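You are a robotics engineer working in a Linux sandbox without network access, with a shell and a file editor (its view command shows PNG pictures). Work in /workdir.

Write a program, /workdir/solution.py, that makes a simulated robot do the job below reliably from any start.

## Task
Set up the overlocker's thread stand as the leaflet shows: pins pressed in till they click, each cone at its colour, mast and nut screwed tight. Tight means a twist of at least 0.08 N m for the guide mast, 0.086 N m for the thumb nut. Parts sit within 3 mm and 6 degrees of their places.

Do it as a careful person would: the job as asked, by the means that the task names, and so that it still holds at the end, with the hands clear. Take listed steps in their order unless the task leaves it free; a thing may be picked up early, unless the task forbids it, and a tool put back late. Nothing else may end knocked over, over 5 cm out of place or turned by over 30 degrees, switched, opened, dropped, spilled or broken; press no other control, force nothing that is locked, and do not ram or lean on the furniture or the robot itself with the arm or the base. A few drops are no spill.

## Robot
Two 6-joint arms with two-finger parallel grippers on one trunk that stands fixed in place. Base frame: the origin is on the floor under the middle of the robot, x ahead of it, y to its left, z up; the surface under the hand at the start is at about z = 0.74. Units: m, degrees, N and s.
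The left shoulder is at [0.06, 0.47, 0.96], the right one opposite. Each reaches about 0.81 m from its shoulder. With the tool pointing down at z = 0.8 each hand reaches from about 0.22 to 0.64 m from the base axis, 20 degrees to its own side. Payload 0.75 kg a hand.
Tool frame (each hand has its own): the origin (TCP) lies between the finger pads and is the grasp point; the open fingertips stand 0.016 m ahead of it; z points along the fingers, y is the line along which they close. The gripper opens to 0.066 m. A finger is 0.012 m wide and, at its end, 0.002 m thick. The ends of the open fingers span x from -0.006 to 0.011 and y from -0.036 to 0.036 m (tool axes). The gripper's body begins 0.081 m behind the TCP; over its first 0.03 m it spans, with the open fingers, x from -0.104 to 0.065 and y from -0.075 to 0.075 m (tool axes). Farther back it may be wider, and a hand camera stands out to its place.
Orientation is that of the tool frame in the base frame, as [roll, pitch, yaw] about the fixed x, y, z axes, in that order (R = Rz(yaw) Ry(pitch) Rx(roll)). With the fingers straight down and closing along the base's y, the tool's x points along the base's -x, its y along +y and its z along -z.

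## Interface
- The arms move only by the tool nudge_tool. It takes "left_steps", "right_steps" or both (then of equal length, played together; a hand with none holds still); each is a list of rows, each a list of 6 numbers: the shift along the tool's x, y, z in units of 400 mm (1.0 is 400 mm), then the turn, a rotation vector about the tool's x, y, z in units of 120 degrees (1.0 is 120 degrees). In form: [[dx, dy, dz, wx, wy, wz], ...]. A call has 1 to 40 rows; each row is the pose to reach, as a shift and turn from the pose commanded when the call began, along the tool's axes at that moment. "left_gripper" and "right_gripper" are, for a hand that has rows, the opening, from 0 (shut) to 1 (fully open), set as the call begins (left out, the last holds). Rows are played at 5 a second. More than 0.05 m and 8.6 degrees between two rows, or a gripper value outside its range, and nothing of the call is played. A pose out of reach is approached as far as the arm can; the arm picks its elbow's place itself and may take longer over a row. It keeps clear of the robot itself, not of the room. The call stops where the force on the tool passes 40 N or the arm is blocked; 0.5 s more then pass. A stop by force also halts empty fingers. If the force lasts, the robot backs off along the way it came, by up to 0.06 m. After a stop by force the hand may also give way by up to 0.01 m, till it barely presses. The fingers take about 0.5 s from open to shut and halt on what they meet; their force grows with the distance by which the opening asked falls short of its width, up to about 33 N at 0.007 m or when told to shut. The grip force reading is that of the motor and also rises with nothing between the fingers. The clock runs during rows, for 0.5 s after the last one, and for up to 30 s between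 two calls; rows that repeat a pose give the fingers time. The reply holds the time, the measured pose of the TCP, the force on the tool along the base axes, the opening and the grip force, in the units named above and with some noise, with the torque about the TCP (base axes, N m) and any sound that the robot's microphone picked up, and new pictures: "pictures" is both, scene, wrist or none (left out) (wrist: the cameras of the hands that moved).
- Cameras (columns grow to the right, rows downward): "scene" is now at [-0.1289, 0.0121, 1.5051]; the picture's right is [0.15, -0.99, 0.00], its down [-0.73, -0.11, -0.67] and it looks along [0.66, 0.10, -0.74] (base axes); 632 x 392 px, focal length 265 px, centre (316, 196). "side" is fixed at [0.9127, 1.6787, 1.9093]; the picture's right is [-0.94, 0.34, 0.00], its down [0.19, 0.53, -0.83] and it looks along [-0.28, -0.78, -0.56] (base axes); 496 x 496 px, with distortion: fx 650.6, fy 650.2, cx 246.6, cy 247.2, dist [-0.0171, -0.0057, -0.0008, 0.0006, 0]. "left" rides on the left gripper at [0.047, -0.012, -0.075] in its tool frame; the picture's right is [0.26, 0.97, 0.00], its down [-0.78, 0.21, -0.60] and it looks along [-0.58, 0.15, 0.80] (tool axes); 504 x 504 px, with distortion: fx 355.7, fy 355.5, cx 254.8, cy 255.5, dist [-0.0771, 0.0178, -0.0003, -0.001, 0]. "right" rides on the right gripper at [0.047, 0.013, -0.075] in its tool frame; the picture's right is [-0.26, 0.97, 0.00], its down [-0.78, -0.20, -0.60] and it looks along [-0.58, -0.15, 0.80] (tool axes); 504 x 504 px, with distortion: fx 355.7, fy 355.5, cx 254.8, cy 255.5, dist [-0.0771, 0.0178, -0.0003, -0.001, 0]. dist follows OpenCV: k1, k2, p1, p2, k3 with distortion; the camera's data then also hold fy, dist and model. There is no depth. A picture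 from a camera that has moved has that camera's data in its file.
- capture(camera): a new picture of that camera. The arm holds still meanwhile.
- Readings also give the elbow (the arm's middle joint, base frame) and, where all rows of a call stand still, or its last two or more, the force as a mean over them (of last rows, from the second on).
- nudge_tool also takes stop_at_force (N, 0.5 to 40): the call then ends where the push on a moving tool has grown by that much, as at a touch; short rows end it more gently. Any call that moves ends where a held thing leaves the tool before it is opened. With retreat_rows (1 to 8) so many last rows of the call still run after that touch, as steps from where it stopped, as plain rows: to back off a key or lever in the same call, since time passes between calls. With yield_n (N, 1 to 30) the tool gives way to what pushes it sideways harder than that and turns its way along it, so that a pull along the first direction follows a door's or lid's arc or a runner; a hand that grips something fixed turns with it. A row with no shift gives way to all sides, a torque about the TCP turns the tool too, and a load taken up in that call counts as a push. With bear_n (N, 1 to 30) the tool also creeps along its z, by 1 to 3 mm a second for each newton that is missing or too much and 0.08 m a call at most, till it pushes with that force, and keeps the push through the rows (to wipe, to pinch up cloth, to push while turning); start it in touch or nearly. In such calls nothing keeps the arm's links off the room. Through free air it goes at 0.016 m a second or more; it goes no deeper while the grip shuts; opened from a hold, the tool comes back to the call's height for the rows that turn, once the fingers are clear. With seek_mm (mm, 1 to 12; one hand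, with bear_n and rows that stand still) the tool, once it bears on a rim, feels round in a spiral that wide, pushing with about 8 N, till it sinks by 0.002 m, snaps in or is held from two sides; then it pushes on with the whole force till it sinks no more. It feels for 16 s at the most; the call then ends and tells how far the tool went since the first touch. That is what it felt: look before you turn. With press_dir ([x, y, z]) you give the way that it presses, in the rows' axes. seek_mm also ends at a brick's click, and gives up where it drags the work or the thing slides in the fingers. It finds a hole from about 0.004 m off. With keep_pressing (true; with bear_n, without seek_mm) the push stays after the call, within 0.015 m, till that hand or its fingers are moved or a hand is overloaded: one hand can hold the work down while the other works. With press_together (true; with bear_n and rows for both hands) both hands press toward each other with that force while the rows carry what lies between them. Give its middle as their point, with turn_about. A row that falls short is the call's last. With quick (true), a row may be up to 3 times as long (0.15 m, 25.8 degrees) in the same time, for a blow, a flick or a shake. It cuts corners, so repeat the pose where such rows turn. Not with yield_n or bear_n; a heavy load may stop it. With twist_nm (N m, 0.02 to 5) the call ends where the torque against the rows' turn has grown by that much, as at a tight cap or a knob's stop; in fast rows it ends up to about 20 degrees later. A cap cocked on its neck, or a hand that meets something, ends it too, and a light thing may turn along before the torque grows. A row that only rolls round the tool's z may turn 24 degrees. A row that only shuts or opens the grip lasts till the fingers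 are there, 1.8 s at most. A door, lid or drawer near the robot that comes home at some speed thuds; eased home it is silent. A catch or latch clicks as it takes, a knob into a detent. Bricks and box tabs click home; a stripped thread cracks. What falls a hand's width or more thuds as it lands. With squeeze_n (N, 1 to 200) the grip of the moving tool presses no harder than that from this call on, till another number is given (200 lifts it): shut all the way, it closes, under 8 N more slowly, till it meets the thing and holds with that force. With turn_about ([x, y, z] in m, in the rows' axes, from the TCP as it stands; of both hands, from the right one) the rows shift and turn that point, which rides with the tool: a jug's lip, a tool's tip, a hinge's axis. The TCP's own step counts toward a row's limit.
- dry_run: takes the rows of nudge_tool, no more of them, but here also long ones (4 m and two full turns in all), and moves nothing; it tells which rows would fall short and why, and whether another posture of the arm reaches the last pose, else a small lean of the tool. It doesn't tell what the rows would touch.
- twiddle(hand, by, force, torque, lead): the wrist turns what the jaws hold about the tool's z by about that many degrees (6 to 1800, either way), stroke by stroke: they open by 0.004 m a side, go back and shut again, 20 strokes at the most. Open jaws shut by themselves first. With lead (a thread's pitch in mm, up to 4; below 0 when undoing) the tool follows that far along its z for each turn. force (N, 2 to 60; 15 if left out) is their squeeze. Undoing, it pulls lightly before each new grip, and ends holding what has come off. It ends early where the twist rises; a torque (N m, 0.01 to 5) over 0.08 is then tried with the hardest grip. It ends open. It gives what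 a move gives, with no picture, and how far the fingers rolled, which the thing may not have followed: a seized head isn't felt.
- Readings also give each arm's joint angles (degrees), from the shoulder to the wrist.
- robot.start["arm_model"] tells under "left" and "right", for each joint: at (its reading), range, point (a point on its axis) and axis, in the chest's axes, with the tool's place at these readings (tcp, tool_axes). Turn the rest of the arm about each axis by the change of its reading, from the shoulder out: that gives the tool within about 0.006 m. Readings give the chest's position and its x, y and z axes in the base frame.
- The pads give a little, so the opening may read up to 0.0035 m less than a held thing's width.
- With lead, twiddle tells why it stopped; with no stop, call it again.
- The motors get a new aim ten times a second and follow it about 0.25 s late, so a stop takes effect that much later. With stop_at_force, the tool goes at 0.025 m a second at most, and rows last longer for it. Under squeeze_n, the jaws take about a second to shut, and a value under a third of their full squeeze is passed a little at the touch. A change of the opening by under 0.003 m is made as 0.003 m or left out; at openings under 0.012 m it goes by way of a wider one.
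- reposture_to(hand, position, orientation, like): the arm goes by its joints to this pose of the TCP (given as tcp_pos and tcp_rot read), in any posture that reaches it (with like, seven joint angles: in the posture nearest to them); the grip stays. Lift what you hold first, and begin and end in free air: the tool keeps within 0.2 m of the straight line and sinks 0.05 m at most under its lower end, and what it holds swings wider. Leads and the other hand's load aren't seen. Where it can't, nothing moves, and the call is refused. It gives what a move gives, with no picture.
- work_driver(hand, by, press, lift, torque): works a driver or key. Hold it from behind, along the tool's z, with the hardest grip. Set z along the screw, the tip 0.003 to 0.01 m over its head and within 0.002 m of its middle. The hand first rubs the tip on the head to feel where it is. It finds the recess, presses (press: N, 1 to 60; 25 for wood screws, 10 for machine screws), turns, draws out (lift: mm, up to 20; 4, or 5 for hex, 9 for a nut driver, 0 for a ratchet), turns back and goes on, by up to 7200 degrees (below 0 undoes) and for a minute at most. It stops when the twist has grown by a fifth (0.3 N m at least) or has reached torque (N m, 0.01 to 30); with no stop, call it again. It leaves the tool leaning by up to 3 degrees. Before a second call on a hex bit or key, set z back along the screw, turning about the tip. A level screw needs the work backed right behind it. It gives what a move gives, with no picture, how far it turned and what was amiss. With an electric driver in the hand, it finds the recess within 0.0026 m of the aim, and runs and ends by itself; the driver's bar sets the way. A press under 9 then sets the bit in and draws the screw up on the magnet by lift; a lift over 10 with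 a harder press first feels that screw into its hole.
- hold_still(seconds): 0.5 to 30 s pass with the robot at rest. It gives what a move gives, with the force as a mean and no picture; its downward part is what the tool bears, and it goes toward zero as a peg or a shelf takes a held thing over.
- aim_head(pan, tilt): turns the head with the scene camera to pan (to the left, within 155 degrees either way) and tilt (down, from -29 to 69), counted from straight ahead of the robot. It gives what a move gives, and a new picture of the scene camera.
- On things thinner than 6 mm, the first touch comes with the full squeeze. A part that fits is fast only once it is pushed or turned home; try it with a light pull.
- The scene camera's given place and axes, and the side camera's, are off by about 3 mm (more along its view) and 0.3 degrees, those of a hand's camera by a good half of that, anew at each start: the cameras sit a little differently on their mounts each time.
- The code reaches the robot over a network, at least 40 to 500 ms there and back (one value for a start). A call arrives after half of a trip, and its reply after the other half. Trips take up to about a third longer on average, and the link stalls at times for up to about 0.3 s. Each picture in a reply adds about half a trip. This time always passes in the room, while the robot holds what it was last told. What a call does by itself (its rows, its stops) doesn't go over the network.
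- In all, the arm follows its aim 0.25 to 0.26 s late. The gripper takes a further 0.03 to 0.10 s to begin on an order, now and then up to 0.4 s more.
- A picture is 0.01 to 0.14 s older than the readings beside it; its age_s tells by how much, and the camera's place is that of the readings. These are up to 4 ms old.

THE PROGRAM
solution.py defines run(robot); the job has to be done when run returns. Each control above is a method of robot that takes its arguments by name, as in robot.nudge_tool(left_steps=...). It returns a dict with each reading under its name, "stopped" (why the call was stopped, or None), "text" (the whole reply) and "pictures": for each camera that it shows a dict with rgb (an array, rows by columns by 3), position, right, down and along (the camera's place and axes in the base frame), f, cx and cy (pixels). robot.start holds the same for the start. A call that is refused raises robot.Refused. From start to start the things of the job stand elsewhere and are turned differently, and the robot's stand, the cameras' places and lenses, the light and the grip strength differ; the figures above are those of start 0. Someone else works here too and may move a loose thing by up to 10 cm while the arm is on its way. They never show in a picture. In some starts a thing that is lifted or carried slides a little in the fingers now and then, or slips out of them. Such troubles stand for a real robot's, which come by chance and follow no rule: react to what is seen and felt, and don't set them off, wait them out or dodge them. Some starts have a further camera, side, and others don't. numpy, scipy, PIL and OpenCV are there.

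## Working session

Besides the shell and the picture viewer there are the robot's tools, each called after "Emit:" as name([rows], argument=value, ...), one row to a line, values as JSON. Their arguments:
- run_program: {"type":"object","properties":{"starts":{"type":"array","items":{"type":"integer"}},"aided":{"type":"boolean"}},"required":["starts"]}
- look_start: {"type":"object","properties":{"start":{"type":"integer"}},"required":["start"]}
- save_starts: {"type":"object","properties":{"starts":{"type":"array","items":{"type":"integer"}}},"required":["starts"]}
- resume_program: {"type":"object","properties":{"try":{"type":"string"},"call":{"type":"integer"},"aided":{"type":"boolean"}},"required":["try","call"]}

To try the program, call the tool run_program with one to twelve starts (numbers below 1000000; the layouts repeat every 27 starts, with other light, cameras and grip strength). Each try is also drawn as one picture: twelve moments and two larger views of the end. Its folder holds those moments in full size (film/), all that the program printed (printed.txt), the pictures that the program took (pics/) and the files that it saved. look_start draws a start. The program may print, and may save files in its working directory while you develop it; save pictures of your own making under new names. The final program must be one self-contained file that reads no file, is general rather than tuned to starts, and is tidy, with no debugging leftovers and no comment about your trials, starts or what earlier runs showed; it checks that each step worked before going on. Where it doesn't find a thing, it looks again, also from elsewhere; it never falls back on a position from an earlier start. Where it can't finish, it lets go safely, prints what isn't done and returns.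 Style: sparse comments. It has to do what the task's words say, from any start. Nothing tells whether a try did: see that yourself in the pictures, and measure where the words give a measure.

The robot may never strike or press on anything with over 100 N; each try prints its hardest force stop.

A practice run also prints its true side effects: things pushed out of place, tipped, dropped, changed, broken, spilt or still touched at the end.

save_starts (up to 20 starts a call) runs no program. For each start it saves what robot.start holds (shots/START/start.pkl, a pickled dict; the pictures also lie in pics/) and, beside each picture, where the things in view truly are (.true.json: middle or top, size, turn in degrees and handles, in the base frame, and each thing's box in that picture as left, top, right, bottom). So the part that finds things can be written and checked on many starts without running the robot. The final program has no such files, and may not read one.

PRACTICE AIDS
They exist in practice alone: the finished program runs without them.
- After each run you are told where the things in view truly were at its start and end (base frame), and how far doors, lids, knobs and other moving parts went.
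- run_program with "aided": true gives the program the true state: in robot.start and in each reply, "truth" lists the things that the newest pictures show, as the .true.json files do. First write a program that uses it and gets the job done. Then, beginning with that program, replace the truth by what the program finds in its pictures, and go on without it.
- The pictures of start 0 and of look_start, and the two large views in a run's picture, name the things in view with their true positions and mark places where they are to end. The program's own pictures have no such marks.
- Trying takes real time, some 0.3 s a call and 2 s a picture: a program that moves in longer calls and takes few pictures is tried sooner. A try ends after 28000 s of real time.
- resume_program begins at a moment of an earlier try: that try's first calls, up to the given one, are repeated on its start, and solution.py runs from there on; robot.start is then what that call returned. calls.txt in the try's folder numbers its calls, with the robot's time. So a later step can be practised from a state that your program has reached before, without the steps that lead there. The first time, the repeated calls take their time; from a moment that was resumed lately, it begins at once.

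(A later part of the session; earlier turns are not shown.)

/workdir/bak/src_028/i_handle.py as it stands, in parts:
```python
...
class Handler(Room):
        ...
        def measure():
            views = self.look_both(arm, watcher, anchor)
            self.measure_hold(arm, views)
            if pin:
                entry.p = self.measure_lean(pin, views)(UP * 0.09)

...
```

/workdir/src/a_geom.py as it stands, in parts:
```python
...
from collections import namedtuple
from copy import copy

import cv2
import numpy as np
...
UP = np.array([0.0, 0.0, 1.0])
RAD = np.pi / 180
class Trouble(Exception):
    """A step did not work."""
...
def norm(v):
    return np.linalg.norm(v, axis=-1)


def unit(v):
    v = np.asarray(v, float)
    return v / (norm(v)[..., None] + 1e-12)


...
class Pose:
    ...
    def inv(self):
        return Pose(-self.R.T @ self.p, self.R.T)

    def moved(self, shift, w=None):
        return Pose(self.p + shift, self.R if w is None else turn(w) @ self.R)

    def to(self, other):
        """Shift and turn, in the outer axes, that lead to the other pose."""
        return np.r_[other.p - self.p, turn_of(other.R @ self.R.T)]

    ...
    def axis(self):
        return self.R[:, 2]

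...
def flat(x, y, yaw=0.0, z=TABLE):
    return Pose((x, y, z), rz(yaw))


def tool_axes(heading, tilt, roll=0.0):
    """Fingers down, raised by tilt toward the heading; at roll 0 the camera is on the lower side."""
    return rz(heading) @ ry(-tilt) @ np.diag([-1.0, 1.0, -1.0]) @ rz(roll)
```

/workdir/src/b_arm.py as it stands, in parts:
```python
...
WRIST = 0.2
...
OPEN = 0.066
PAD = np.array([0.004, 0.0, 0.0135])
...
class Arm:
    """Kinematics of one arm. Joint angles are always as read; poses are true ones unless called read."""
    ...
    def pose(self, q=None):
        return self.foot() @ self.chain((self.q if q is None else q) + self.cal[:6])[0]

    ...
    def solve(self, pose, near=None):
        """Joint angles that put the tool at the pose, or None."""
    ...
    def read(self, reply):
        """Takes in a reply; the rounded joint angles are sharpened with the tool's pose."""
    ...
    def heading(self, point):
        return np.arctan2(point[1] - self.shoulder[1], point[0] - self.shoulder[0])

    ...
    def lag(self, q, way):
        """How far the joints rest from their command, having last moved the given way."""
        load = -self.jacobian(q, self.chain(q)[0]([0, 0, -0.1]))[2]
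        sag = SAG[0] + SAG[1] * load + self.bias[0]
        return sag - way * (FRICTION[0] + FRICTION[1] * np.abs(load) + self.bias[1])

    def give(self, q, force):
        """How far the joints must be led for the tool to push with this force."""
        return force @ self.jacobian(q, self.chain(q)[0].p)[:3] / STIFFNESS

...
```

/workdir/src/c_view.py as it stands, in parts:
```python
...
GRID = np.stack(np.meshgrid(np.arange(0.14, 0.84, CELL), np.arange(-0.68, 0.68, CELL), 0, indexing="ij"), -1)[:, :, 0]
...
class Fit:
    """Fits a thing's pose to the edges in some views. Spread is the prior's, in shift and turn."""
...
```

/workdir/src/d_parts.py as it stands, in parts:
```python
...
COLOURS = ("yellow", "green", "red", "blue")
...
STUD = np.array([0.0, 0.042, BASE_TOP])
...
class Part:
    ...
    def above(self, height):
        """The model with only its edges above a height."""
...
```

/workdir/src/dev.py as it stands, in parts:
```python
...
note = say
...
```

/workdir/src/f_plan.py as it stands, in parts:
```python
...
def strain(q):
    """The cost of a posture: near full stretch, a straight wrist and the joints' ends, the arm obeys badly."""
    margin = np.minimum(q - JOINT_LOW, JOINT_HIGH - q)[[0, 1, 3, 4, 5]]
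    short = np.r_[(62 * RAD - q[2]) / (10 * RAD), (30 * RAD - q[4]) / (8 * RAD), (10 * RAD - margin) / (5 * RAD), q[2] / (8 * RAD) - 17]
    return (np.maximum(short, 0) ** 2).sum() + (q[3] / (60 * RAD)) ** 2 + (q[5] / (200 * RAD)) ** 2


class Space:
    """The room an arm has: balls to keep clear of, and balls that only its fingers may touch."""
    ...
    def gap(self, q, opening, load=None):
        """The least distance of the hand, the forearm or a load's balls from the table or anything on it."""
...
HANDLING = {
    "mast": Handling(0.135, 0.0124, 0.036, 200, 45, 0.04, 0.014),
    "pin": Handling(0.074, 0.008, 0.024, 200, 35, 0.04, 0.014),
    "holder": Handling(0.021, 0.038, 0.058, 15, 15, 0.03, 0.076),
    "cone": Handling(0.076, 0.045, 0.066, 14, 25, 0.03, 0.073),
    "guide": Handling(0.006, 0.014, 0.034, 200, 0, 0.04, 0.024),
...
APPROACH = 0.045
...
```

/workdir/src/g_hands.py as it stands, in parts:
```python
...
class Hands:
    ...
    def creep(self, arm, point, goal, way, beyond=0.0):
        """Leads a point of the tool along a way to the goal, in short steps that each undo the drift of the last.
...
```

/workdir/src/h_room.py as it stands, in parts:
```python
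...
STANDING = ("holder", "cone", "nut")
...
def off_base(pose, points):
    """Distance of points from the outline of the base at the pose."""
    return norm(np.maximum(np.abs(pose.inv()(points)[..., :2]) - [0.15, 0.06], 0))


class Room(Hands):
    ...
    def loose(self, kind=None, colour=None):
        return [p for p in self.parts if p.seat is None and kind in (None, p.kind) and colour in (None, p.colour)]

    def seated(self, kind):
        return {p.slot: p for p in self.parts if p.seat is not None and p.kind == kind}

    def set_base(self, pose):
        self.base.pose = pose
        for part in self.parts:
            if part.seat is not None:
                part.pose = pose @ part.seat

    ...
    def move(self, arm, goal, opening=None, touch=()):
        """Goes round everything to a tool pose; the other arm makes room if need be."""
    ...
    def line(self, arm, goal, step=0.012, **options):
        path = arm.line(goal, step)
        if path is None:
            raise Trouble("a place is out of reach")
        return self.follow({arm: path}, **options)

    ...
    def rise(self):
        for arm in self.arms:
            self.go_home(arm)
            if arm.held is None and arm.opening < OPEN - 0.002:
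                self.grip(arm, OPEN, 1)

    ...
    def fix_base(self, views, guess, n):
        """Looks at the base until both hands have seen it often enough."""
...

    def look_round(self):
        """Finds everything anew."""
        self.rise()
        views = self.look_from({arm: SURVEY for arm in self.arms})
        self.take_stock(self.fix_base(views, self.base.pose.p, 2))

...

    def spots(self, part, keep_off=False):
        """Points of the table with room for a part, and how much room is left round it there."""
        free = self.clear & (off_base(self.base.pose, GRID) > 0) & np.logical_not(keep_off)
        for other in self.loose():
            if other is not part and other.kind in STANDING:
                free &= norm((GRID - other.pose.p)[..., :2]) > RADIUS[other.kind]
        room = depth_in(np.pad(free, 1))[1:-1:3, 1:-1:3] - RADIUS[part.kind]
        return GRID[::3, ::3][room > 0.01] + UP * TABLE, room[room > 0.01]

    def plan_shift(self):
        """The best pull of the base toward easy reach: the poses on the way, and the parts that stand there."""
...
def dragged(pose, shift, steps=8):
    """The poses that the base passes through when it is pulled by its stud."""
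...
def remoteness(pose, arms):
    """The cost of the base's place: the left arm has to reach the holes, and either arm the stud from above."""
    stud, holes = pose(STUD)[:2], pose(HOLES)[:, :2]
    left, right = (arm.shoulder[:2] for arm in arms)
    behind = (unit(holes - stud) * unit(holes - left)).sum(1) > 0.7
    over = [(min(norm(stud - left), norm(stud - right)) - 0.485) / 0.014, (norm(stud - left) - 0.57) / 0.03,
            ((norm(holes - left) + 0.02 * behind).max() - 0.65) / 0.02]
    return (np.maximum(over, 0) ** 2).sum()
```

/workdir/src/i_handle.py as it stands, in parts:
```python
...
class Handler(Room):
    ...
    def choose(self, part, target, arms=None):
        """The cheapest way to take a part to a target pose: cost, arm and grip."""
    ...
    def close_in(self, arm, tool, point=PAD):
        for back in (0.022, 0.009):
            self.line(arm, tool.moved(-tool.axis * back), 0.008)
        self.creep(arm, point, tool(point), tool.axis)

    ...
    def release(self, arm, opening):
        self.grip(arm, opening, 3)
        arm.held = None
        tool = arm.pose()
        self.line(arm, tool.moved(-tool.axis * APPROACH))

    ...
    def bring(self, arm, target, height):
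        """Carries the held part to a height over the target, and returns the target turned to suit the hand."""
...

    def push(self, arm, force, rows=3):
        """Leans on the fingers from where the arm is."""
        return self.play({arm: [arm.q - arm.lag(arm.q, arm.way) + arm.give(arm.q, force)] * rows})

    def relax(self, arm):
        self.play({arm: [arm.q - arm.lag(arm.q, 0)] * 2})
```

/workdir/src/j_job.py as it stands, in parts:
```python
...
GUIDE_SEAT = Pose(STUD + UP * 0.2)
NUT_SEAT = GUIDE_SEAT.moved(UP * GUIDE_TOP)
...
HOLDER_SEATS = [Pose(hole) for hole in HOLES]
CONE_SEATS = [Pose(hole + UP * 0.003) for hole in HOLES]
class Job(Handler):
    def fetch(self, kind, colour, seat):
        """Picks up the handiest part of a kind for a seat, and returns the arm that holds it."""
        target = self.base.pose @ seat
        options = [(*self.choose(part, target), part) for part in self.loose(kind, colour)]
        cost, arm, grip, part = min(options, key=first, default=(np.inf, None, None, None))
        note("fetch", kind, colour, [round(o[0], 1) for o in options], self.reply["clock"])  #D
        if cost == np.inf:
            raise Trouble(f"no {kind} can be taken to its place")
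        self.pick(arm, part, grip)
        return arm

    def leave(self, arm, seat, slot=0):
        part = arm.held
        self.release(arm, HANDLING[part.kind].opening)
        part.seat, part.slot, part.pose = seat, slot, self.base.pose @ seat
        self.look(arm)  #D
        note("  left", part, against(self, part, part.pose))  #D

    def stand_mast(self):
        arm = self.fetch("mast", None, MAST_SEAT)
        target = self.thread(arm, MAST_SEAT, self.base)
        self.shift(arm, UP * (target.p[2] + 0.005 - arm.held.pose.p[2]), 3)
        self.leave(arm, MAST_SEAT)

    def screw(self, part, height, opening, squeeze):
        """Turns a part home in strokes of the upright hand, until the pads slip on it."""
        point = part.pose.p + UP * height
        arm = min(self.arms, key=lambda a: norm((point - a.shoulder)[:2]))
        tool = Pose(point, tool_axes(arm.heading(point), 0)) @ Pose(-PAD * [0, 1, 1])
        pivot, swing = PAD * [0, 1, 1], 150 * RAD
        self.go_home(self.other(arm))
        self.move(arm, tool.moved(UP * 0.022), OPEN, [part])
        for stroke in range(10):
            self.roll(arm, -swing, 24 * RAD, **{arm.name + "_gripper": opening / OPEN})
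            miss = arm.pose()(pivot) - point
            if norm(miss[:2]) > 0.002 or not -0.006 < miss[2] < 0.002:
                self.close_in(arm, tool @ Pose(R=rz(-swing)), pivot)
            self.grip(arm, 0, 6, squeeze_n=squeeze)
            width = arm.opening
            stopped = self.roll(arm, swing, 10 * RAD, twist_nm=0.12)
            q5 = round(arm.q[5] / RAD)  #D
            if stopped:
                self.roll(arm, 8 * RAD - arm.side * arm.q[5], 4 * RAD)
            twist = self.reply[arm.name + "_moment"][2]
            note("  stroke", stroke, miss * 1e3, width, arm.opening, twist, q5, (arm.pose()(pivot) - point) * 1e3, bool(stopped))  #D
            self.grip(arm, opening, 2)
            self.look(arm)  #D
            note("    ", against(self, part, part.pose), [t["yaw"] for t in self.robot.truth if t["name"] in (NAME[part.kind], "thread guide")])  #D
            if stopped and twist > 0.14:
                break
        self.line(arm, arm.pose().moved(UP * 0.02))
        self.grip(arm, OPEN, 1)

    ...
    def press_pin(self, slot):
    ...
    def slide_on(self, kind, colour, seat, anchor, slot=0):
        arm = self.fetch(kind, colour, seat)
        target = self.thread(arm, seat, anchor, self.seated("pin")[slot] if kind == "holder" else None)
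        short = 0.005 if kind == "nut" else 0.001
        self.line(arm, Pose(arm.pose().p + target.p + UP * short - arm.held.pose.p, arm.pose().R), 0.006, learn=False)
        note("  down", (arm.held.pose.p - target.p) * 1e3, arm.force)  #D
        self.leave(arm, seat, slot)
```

View /workdir/v/a.png

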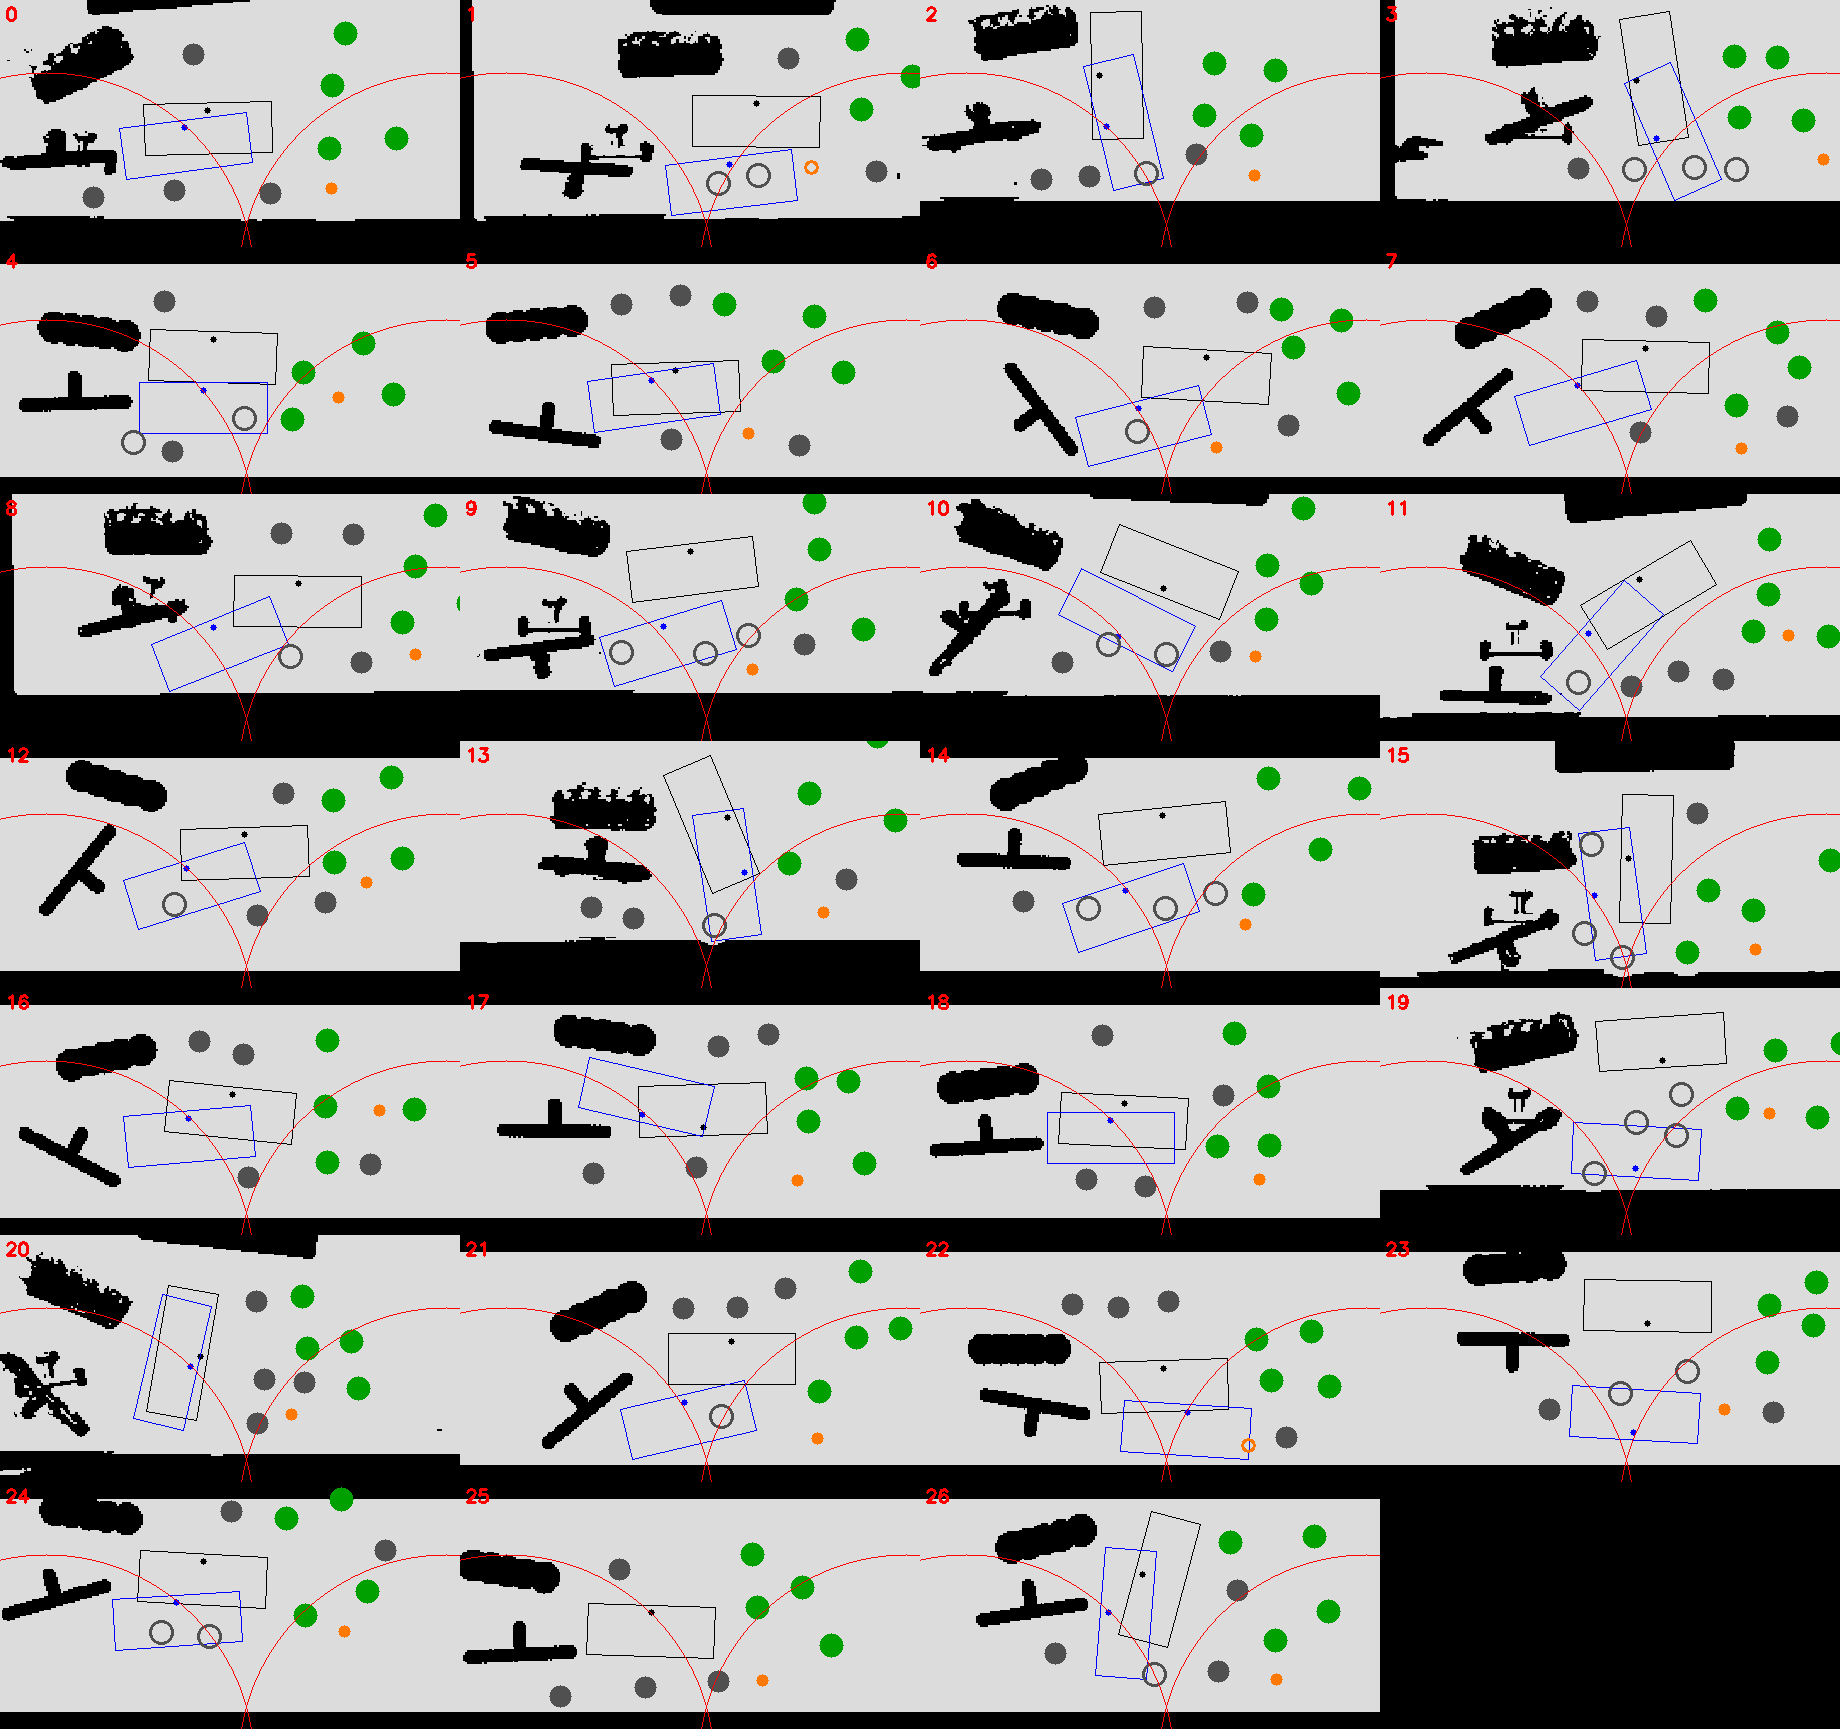

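```bash
cd /workdir
python3 - <<'E'
def sub(f,a,b,n=1):
    s=open(f).read(); assert a in s,(f,a); open(f,'w').write(s.replace(a,b,n))
sub('src/h_room.py','''over = [(min(norm(stud - left), norm(stud - right)) - 0.485) / 0.014,''','''over = [(min(norm(stud - left), norm(stud - right)) - 0.485) / 0.018,''')
s=open('src/i_handle.py').read()
a=s.index('    def push(')
s=s[:a]+'''    def lower(self, arm, target, short):
        """Lowers the held part until it is a little short of the target."""
        tool = arm.pose()
        self.line(arm, tool.moved(target.p + UP * short - arm.held.pose.p), 0.006, learn=False)
        note("  down", (arm.held.pose.p - target.p) * 1e3, arm.force)  #D

    def set_aside(self, part, target, keep_off=False):
        """Moves a part to a free spot on the table from which it can be taken to the target."""
        points, room = self.spots(part, keep_off)
        rough, home, best = (np.maximum(0.04 - room, 0) / 0.012) ** 2, part.pose, (np.inf, None, None, None)
        for place in home.p, target.p:
            shoulder = min((arm.shoulder for arm in self.arms), key=lambda shoulder: norm(shoulder - place))
            rough += (np.maximum(abs(norm((points - shoulder)[:, :2]) - 0.44) - 0.1, 0) / 0.05) ** 2
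        for _ in range(14):
            k = np.argmin(rough) if len(rough) else None
            if k is not None and rough[k] < best[0]:
                spot = Pose(points[k], home.R)
                cost, arm, grip = self.choose(part, spot)
                part.pose = spot
                cost += 0.5 * rough[k] + self.choose(part, target)[0]
                part.pose, best = home, min(best, (cost, arm, grip, spot), key=first)
                rough[norm(points - spot.p) < 0.04] = np.inf
        cost, arm, grip, spot = best
        note("aside", part, round(cost, 1), arm and arm.name, spot and spot.p)  #D
        if cost == np.inf:
            raise Trouble(f"there is no free spot for the {part}")
        self.pick(arm, part, grip)
        self.put_down(arm, spot)

    def put_down(self, arm, spot):
        part = arm.held
        spot = self.bring(arm, spot, 0.025)
        self.measure_hold(arm, [self.look(arm)])
        self.line(arm, spot.moved(UP * 0.008) @ arm.hold.inv(), 0.008)
        self.creep(arm, arm.hold.p, spot.p + UP * 0.001, -UP)
        self.release(arm, HANDLING[part.kind].opening)
        part.pose = flat(*part.pose.p[:2], part.pose.yaw)

    def drag(self, goal):
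        """Pulls the base by its stud toward a point, along the line on which the fingers close."""
        start, best = self.base.pose(STUD + UP * 0.008), (np.inf, None, None, None)
        shift = (goal - start) * [1, 1, 0]
        for arm in self.arms:
            space = self.space(arm, touch=[self.base], alone=True)
            for side, skew, tilt, share in product((90, -90), range(-24, 25, 8), range(-40, 41, 10), (1, 0.6, 0.3)):
                cost = (skew / 14) ** 2 + (tilt / 35) ** 2 + 12 * (1 - share)
                if cost < best[0]:
                    tool = Pose(start, tool_axes(np.arctan2(shift[1], shift[0]) + (side + skew) * RAD, tilt * RAD)) @ Pose(-PAD)
                    poses = [tool.moved(-tool.axis * APPROACH)] + [tool.moved(shift * share * k) for k in np.linspace(0, 1, 5)]
                    best = min(best, (cost + space.cost(poses, 0.03), arm, tool, shift * share), key=first)
        cost, arm, tool, shift = best
        note("drag", round(cost, 1), arm and arm.name, shift, tool and round(np.arccos(-tool.axis[2] * 0.9999) / RAD))  #D
        if cost == np.inf:
            raise Trouble("the base's stud is out of reach")
        self.move(arm, tool.moved(-tool.axis * APPROACH), 0.03)
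        if not self.base_in_place(self.look(arm)):
            raise Trouble("the base is not where it was")
        self.close_in(arm, tool)
        self.grip(arm, 0, 6, squeeze_n=200)
        tool, extra, n = arm.pose(), np.zeros(6), int(norm(shift) / 0.01) + 1
        for k in range(1, n + 1):
            q = arm.solve(tool.moved(shift * k / n), arm.q)
            if q is None or arm.opening < 0.003 or self.play({arm: [q - arm.lag(q, 0) + arm.give(q, unit(shift) * min(5 * k, 13)) + extra] * 2}):
                break
            extra += 0.4 * (q - arm.q)
            note("    haul", (tool.p + shift * k / n - arm.pose().p) * 1e3, arm.force, arm.opening)  #D
        self.set_base(dragged(self.base.pose, (arm.pose().p - tool.p) * [1, 1, 0])[-1])
        self.relax(arm)
        self.release(arm, 0.03)

'''+s[a:]
open('src/i_handle.py','w').write(s)
sub('src/a_geom.py','from copy import copy\n','from copy import copy\nfrom itertools import product\n')
sub('src/h_room.py','''    def spots(self''','''    def base_in_place(self, view):
        fit = Fit(base_model, [view], self.base.pose, np.array([0.003, 0.003, 0.001, 0.002, 0.002, 0.02]), (8, 4, 2.5))
        note("  base", fit.count, round(fit.share, 2), self.base.pose.to(fit.pose) * 1e3)  #D
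        return fit.count > 12 and fit.share > 0.4

    def spots(self''')
s=open('src/j_job.py').read()
a=s.index('    def fetch'); b=s.index('    def leave')
s=s[:a]+'''    def shift_base(self):
        """Clears the way and pulls the base to where the arms can work on it from above."""
        for _ in range(4):
            poses, in_way = self.plan_shift()
            note("shift", round(remoteness(self.base.pose, self.arms), 1), poses and round(remoteness(poses[-1], self.arms), 1), [str(p) for p in in_way], self.reply["clock"])  #D
            if not poses or remoteness(self.base.pose, self.arms) < remoteness(poses[-1], self.arms) + 1.5:
                return
            lane = np.min([off_base(pose, GRID) for pose in poses], 0) < 0.012
            for part in in_way:
                seat = {"holder": HOLDER_SEATS[1], "nut": NUT_SEAT}.get(part.kind) or CONE_SEATS[COLOURS.index(part.colour)]
                self.set_aside(part, poses[-1] @ seat, lane)
            self.drag(poses[-1](STUD))
            self.find_base()

    def fetch(self, kind, colour, seat):
        """Picks up the handiest part of a kind for a seat, and returns the arm that holds it."""
        target = self.base.pose @ seat
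        for last in (False, True):
            options = [(*self.choose(part, target), part) for part in self.loose(kind, colour)]
            note("fetch", kind, colour, [round(float(o[0]), 1) for o in options], self.reply["clock"])  #D
            if not options:
                raise Trouble(f"no {kind} is to be seen")
            cost, arm, grip, part = min(options, key=first)
            if cost < 9 or last or kind not in STANDING:
                break
            self.set_aside(min(self.loose(kind, colour), key=lambda p: (self.choose(p, None)[0] + 10 * norm(p.pose.p - target.p))), target)
        if cost == np.inf:
            raise Trouble(f"no {kind} can be taken to its place")
        self.pick(arm, part, grip)
        return arm

'''+s[b:]
s=s.replace('''        short = 0.005 if kind == "nut" else 0.001
        self.line(arm, Pose(arm.pose().p + target.p + UP * short - arm.held.pose.p, arm.pose().R), 0.006, learn=False)
        note("  down", (arm.held.pose.p - target.p) * 1e3, arm.force)  #D
''','''        self.lower(arm, target, 0.005 if kind == "nut" else 0.002)
''')
s=s.replace('''        tool = Pose(point, tool_axes(arm.heading(point), 0)) @ Pose(-PAD * [0, 1, 1])
''','''        tilt = np.clip((norm((point - arm.shoulder)[:2]) - 0.495) / WRIST, 0, 8 * RAD)
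        tool = Pose(point, tool_axes(arm.heading(point), tilt)) @ Pose(-PAD * [0, 1, 1])
''')
open('src/j_job.py','w').write(s)
sub('src/h_room.py','''    def look_round(self):''','''    def find_base(self):
        self.rise()
        self.fix_base([], self.base.pose.p, 3)

    def look_round(self):''')
E
cat > tools/sim.py <<'E'
"""kinematic dry run of the whole job: sim.py layouts.."""
import sys; sys.path.insert(0,'/workdir/tools')
from rooms import *
class F:
    def __init__(s,p): s.pose=p; s.share=1; s.count=99
LOG=[]
def nt(*a):
    if a[0] in('fetch','aside','drag','shift'): LOG.append(a)
off.note=nt; off.keep=lambda *a:None; off.against=lambda *a:''; off.locate=lambda part,*a,**k:F(part.pose)
off.Arm.lag=lambda s,q,w:np.zeros(6); off.Arm.give=lambda s,q,f:np.zeros(6)
class Dry(Job):
    def upd(s):
        for a in s.arms:
            if a.held: a.held.pose=a.pose()@a.hold
    def play(s,commands,**o):
        for a,c in commands.items():
            a.q=c[-1].copy(); s.reply['clock']+=len(c)*.2+.7
            if a.name+'_gripper' in o: a.opening=o[a.name+'_gripper']*OPEN
            s.maxq=max(s.maxq,max(q[2] for q in c))
        s.upd()
    def follow(s,paths,learn=True,rest=3,**o): return s.play(paths,**o)
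    def shift(s,arm,by,rows=2):
        q=arm.solve(arm.pose().moved(by),arm.q)
        if q is None: raise Trouble('reach in shift')
        s.play({arm:[q]})
    def grip(s,arm,width,wait=4,**o): arm.opening=width or s.width
    def look(s,arm): return None
    def look_both(s,arm,w,a):
        if w is None and a is not None and arm.held and not s.aside: s.blind.append(arm.held.kind)
        return []
    def measure_hold(s,*a): pass
    def measure_lean(s,arm,pin,views): return pin.pose
    def base_in_place(s,v): return True
    def find_base(s): s.rise()
    def pick(s,arm,part,grip): s.width=HANDLING[part.kind].width; LOG.append(('pick',arm.name[0],round(np.arccos(-grip.axis[2]*.9999)/RAD))); super().pick(arm,part,grip)
    def drag(s,g): s.width=.006; super().drag(g)
    def roll(s,arm,angle,step,**o): arm.q[5]=-arm.side*angle; return True
def go(n):
    J=room(n); J.__class__=Dry; J.reply={'clock':0,'text':'snap','stopped':None,'left_moment':[0,0,1],'right_moment':[0,0,1],'left_grasp_force':0,'right_grasp_force':0}; J.maxq=0; J.blind=[]; J.aside=False
    class Rb: truth=[]
    J.robot=Rb
    for a in J.arms: a.opening=OPEN; a.held=None
    LOG.clear(); err=''; t=time.time()
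    try: whole(J)
    except Trouble as e: err='!! '+str(e)+' @'+'/'.join(f.name for f in traceback.extract_tb(e.__traceback__)[2:])
    out=[]
    for l in LOG:
        if l[0]=='fetch': out.append(f'{l[1][0]}{min(l[3]):.0f}')
        elif l[0]=='pick': out[-1]+=f'{l[1]}{l[2]}'
        elif l[0]=='aside': out.append(f'A{l[1].kind[0]}{l[2]:.0f}')
        elif l[0]=='drag': out.append(f'D{l[1]:.0f}{l[2] and l[2][0]}{norm(l[3] if l[3] is not None else [0])*100:.0f}cm')
    P=J.base.pose
    print(n,'%.2f/%.2f'%tuple(norm((P(STUD)-a.shoulder)[:2]) for a in J.arms),' '.join(out),J.blind or '',err,'%.0fs'%(time.time()-t),flush=True)
    return J
def whole(J):
    J.shift_base(); J.stand_mast(); J.screw(J.seated('mast')[0], 0.1975, 0.036, 200)
    for k in range(4): J.press_pin(k)
    for k in range(4): J.slide_on('holder', None, HOLDER_SEATS[k], J.base, k)
    for k in range(4): J.slide_on('cone', COLOURS[k], CONE_SEATS[k], J.base, k)
    J.slide_on('guide', None, GUIDE_SEAT, J.seated('mast')[0]); J.slide_on('nut', None, NUT_SEAT, J.seated('guide')[0]); J.screw(J.seated('nut')[0], 0.014, 0.046, 16); J.rise()
if __name__=='__main__':
    for n in sys.argv[1:]: go(int(n))
E
export OMP_NUM_THREADS=1 OPENBLAS_NUM_THREADS=1; (timeout 550 python3 tools/sim.py 0 1 2 3 4 5 6 7 8 9 10 11 12 13 > /tmp/s1.txt 2>&1 &) ; timeout 550 python3 tools/sim.py 14 15 16 17 18 19 20 21 22 23 24 25 26 > /tmp/s2.txt 2>&1; sleep 5; cat /tmp/s1.txt /tmp/s2.txt
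```

```text
0 0.49/0.71 D0l6cm m1l35 p1l15 p1l25 p1l25 p0l25 h0l15 h2l5 h2l15 h1l25 cinf Ac0r25 c0l15 c3r45 c1r35 c0r25 g0l1 n9 An0r5 n0l5   15s
1 0.58/0.50 Ah0r15 Ah0r15 An1r5 D0r16cm m2l45 p1l25 p0l25 p0l35 p2l35 h0r15 h2r15 h2r15 h1r5 c0r25 c1r25 c1r15 c0r15 g10l15  !! there is no clear way @slide_on/thread/post/move/route 28s
2 0.49/0.71 Ah0l15 D0l12cm m1l35 p1l25 p1l25 p3l45  !! there is no clear way @press_pin/thread/bring/move/route 9s
3 0.56/0.61 Ah0r15 Ah0r5 D1r13cm m1l35 p0l25 p1l35 p5l55 p1l35 h0r15 h2r15 h3r25 h11 Ah5r25 h3l35 c0r25 c1r15 c6r45 c8r35 g2l25 n4r35   25s
4 0.49/0.66 Ah0l15 Ah1l5 D1l12cm m1l35 p1l15 p1l25 p1l25 p1l25 h0l15 h2l15 h2l15 h0l5 c4l45 c2r45 c1r25 c0r15 g0l1 n7r45   20s
5 0.49/0.69 D0l6cm m1l35 p1l25 p1l25 p1l25 p1l25 h0l15 h2l5 h3r35 h3l35 c8r55 c2r45 c1r35 c1r35 g4l5 n1l15   13s
6 0.49/0.60 Ah0l15 D0r20cm m1l35 p1l25 p1l25 p1l25 p0l25 h0l5 h3l35 h3r5 h2r35 c1r35 c0r25 c1r15 c0r15 ginf  !! no guide can be taken to its place @slide_on/fetch 15s
7 0.49/0.67 D4r18cm m1l35 p1l15 p1l25 p1l25 p0l25 h0l15 h3l35 h2r35 h1r15 c5r45 c1r35 c1r35 c0r15 ginf  !! no guide can be taken to its place @slide_on/fetch 12s
/workdir/src/i_handle.py:38: RuntimeWarning: invalid value encountered in arccos
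  note("pick", part, arm.name, "tilt", round(np.arccos(-grip.axis[2]) / RAD), fit and (fit.count, round(fit.share, 2), part.pose.to(fit.pose)[:3] * 1e3, against(self, part, fit.pose)))  #D
Traceback (most recent call last):
  File "/workdir/tools/sim.py", line 62, in <module>
    for n in sys.argv[1:]: go(int(n))
                           ~~^^^^^^^^
  File "/workdir/tools/sim.py", line 44, in go
    try: whole(J)
         ~~~~~^^^
  File "/workdir/tools/sim.py", line 60, in whole
    J.slide_on('guide', None, GUIDE_SEAT, J.seated('mast')[0]); J.slide_on('nut', None, NUT_SEAT, J.seated('guide')[0]); J.screw(J.seated('nut')[0], 0.014, 0.046, 16); J.rise()
    ~~~~~~~~~~^^^^^^^^^^^^^^^^^^^^^^^^^^^^^^^^^^^^^^^^^^^^^^^^
  File "/workdir/src/j_job.py", line 112, in slide_on
    arm = self.fetch(kind, colour, seat)
  File "/workdir/src/j_job.py", line 40, in fetch
    self.pick(arm, part, grip)
    ~~~~~~~~~^^^^^^^^^^^^^^^^^
  File "/workdir/tools/sim.py", line 35, in pick
    def pick(s,arm,part,grip): s.width=HANDLING[part.kind].width; LOG.append(('pick',arm.name[0],round(np.arccos(-grip.axis[2]*.9999)/RAD))); super().pick(arm,part,grip)
                                                                                                                                              ~~~~~~~~~~~~^^^^^^^^^^^^^^^
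  File "/workdir/src/i_handle.py", line 38, in pick
    note("pick", part, arm.name, "tilt", round(np.arccos(-grip.axis[2]) / RAD), fit and (fit.count, round(fit.share, 2), part.pose.to(fit.pose)[:3] * 1e3, against(self, part, fit.pose)))  #D
                                         ~~~~~^^^^^^^^^^^^^^^^^^^^^^^^^^^^^^^^
ValueError: cannot convert float NaN to integer
14 0.48/0.65 Ah1r15 Ah0l15 Ah0l5 D4r20cm m1l35 p1l25 p1l25 p1l25 p0l25 h0l5 h2l15 h2l15 h2l15 c3r45 c1r35 c1r25 c0r25 g0l1 n6r35   19s
15 0.49/0.62 Ah0l15 Ah1l25 Ah0l15 D0r12cm m1l35 p1l25 p1l25 p4l55 p1l25 h0r15 h3l15 h13 Ah12l15 h12l15 h1l25  !! there is no clear way @slide_on/fetch/pick/pick/move/route 35s
16 0.48/0.70 D2l12cm m1l35 p1l25 p1l25 p1l25 p0l25 h0l15 h3l35 h3r35 h4r35 c3l45 c3r45 c1r35 c0r25 ginf  !! no guide can be taken to its place @slide_on/fetch 10s
17 0.49/0.70 D0l12cm m1l35 p0l25 p3l45 p1l25 p0l25 h0r25 h18 Ah18l5 h18l15  !! there is no clear way @slide_on/thread/bring/move/route 22s
18 0.49/0.69 D0l5cm m1l35 p1l15 p1l25 p1l25 p1l25 h0l5 h2l5 h3l25 h0r15 c1l35 c3r45 c0r35 c0r15 g0l1 n11 An0r5 n0l5   14s
19 0.50/0.54 Ah8l5 Ah0r15 Ah0r5 Ah1r5 D2r27cm D0r4cm m1l35 p3l35  !! there is no clear way @press_pin/thread/bring/move/route 21s
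20 0.49/0.70 D0l3cm m1l35 p0l25 p0l25 p1l25 p1l25 h0l15 h2l15 h4l35 h13 Ah5r35 h0l15 cinf Ac0r15 c0l25 c6l45 cinf Ac1r15 c0l25 c8r55 g2l5 n2l25   26s
21 0.50/0.59 Ah5r5 D0r18cm m1l35 p1l15 p1l25 p1l25 p0l25 h1l25 h2r15 h2r5 h1r25 c1r35 c1r25 c1r25 c0r25 g4l1 n3r25   14s
22 0.57/0.49 An0r5 D0l12cm m1l35 p1l15 p1l25 p1l25 p1l35 h0l15 h2l15 h3r5 h3r35 c0r15 c1r25 c1r15 c0r15 g5l10  !! there is no clear way @slide_on/thread/post/move/route 20s
23 0.52/0.49 Ah0r15 Ah7l5 D1r26cm m1l35 p4l45 p1l35 p0l25 p1l25 h0r15 h3r5 h3l5 h0l5 c0r15 c1r15 c8r5 c2r25 g16l1 n0r5   20s
24 0.48/0.74 Ah1l15 Ah0l15 D4l12cm m1l35 p1l25 p1l25 p1l25 p0l25 h0l15 h2l15 h7r45 h19 Ah20l55 h0l5 cinf Ac0r15 c0l15 c3l45 c2r45 c0r35 g0l1 n32 An0r5 n0l5   27s
25 0.49/0.70 m1l35 p1l15 p1l25 p1l25 p1l25 h0l15 h2l15 h2l5 h2l25 cinf Ac1r15 c0l15 c4r45 c1r35 c0r25 g0l1 n2l25   17s
26 0.49/0.70 Ah0l15 D4r12cm m1l35 p1l25 p1l25 p1l35  !! there is no clear way @press_pin/thread/bring/move/route 12s
```

```bash
cd /workdir && sed -i 's/round(np.arccos(-grip.axis\[2\]) \/ RAD)/round(np.arccos(-grip.axis[2] * 0.99999) \/ RAD)/' src/i_handle.py && cat > /tmp/t3.py <<'E'
import sys; sys.path.insert(0,'/workdir/tools')
from sim import *
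orig=Space.route
def route(s,goal,op,load=None):
    try: return orig(s,goal,op,load)
    except Trouble:
        a=s.arm; e=a.solve(goal)
        print('  FAIL',a.name,'q',a.q/RAD,'->',e/RAD,'p',a.pose().p,goal.p,'gaps',np.array([s.gap(q,op,load) for q in (a.q,e)])*1e3,'noload',np.array([s.gap(q,op) for q in (a.q,e)])*1e3,'line',a.line(goal,0.025) is not None, 'strain %.1f'%strain(e))
        raise
off.Space.route=route
for n in sys.argv[1:]: go(int(n))
E
export OMP_NUM_THREADS=1 OPENBLAS_NUM_THREADS=1; (python3 /tmp/t3.py 2 15 1 22 > /tmp/s1.txt 2>&1 &) ; python3 /tmp/t3.py 17 19 26 > /tmp/s2.txt 2>&1; sleep 40; cat /tmp/s1.txt /tmp/s2.txt | grep -v "^[0-9]"
```

```text
  FAIL left q [  0.2   45.41  67.01  46.28  61.27 -96.07] -> [ 59.02  49.98  59.58 -48.61  78.73 106.4 ] p [0.64 0.34 0.87] [0.46 0.09 0.87] gaps [22.84 21.74] noload [79.42 25.31] line False strain 1.0
  FAIL left q [  0.2   45.41  67.01  46.28  61.27 -96.07] -> [ 59.02  49.98  59.58 -48.61  78.73 106.4 ] p [0.64 0.34 0.87] [0.46 0.09 0.87] gaps [22.84 21.74] noload [79.42 25.31] line False strain 1.0
  FAIL left q [45.56 59.62 36.08 18.5  88.2  65.36] -> [  0.76  35.12  91.   -20.32  34.27  55.4 ] p [0.42 0.03 0.84] [0.59 0.51 0.82] gaps [26.36 46.06] noload [26.36 46.06] line True strain 0.2
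  FAIL left q [45.56 59.62 36.08 18.5  88.2  65.36] -> [  0.76  35.12  91.   -20.32  34.27  55.4 ] p [0.42 0.03 0.84] [0.59 0.51 0.82] gaps [26.36 46.06] noload [26.36 46.06] line True strain 0.2
  FAIL right q [ 51.35   2.89 121.01   3.74  44.04 -14.96] -> [ 33.86   5.8   91.32  44.2   72.3  -81.5 ] p [ 0.28 -0.17  0.9 ] [ 0.35 -0.11  1.07] gaps [-9.   32.62] noload [-9.   32.62] line True strain 0.7
  FAIL right q [ 51.35   2.89 121.01   3.74  44.04 -14.96] -> [ 33.86   5.8   91.32  44.2   72.3  -81.5 ] p [ 0.28 -0.17  0.9 ] [ 0.35 -0.11  1.07] gaps [-9.   32.62] noload [-9.   32.62] line True strain 0.7
  FAIL left q [-14.03  27.66 104.72  -0.01  62.63  -0.03] -> [ 49.19  57.84  29.74 -13.56  98.99 -64.83] p [0.41 0.56 0.8 ] [0.46 0.07 0.89] gaps [30.   16.51] noload [112.18  16.51] line True strain 10.6
  FAIL left q [-14.03  27.66 104.72  -0.01  62.63  -0.03] -> [ 49.19  57.84  29.74 -13.56  98.99 -64.83] p [0.41 0.56 0.8 ] [0.46 0.07 0.89] gaps [30.   16.51] noload [112.18  16.51] line True strain 10.6
  FAIL left q [ 33.26  35.76  80.12 -32.75  35.79  54.5 ] -> [ 75.66  50.22  54.56 -37.61  59.62  77.5 ] p [0.59 0.21 0.87] [ 0.32 -0.09  0.87] gaps [21.91 17.59] noload [63.32 17.59] line True strain 1.1
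  FAIL left q [ 33.26  35.76  80.12 -32.75  35.79  54.5 ] -> [ 75.66  50.22  54.56 -37.61  59.62  77.5 ] p [0.59 0.21 0.87] [ 0.32 -0.09  0.87] gaps [21.91 17.59] noload [63.32 17.59] line True strain 1.1
  FAIL left q [ 30.15  33.25  84.84 -34.78  38.4   61.32] -> [ 58.06  44.81  64.65 -36.65  73.94 101.14] p [0.59 0.25 0.87] [0.44 0.07 0.87] gaps [22.56 21.74] noload [67.21 24.26] line True strain 0.6
  FAIL left q [ 30.15  33.25  84.84 -34.78  38.4   61.32] -> [ 58.06  44.81  64.65 -36.65  73.94 101.14] p [0.59 0.25 0.87] [0.44 0.07 0.87] gaps [22.56 21.74] noload [67.21 24.26] line True strain 0.6
```

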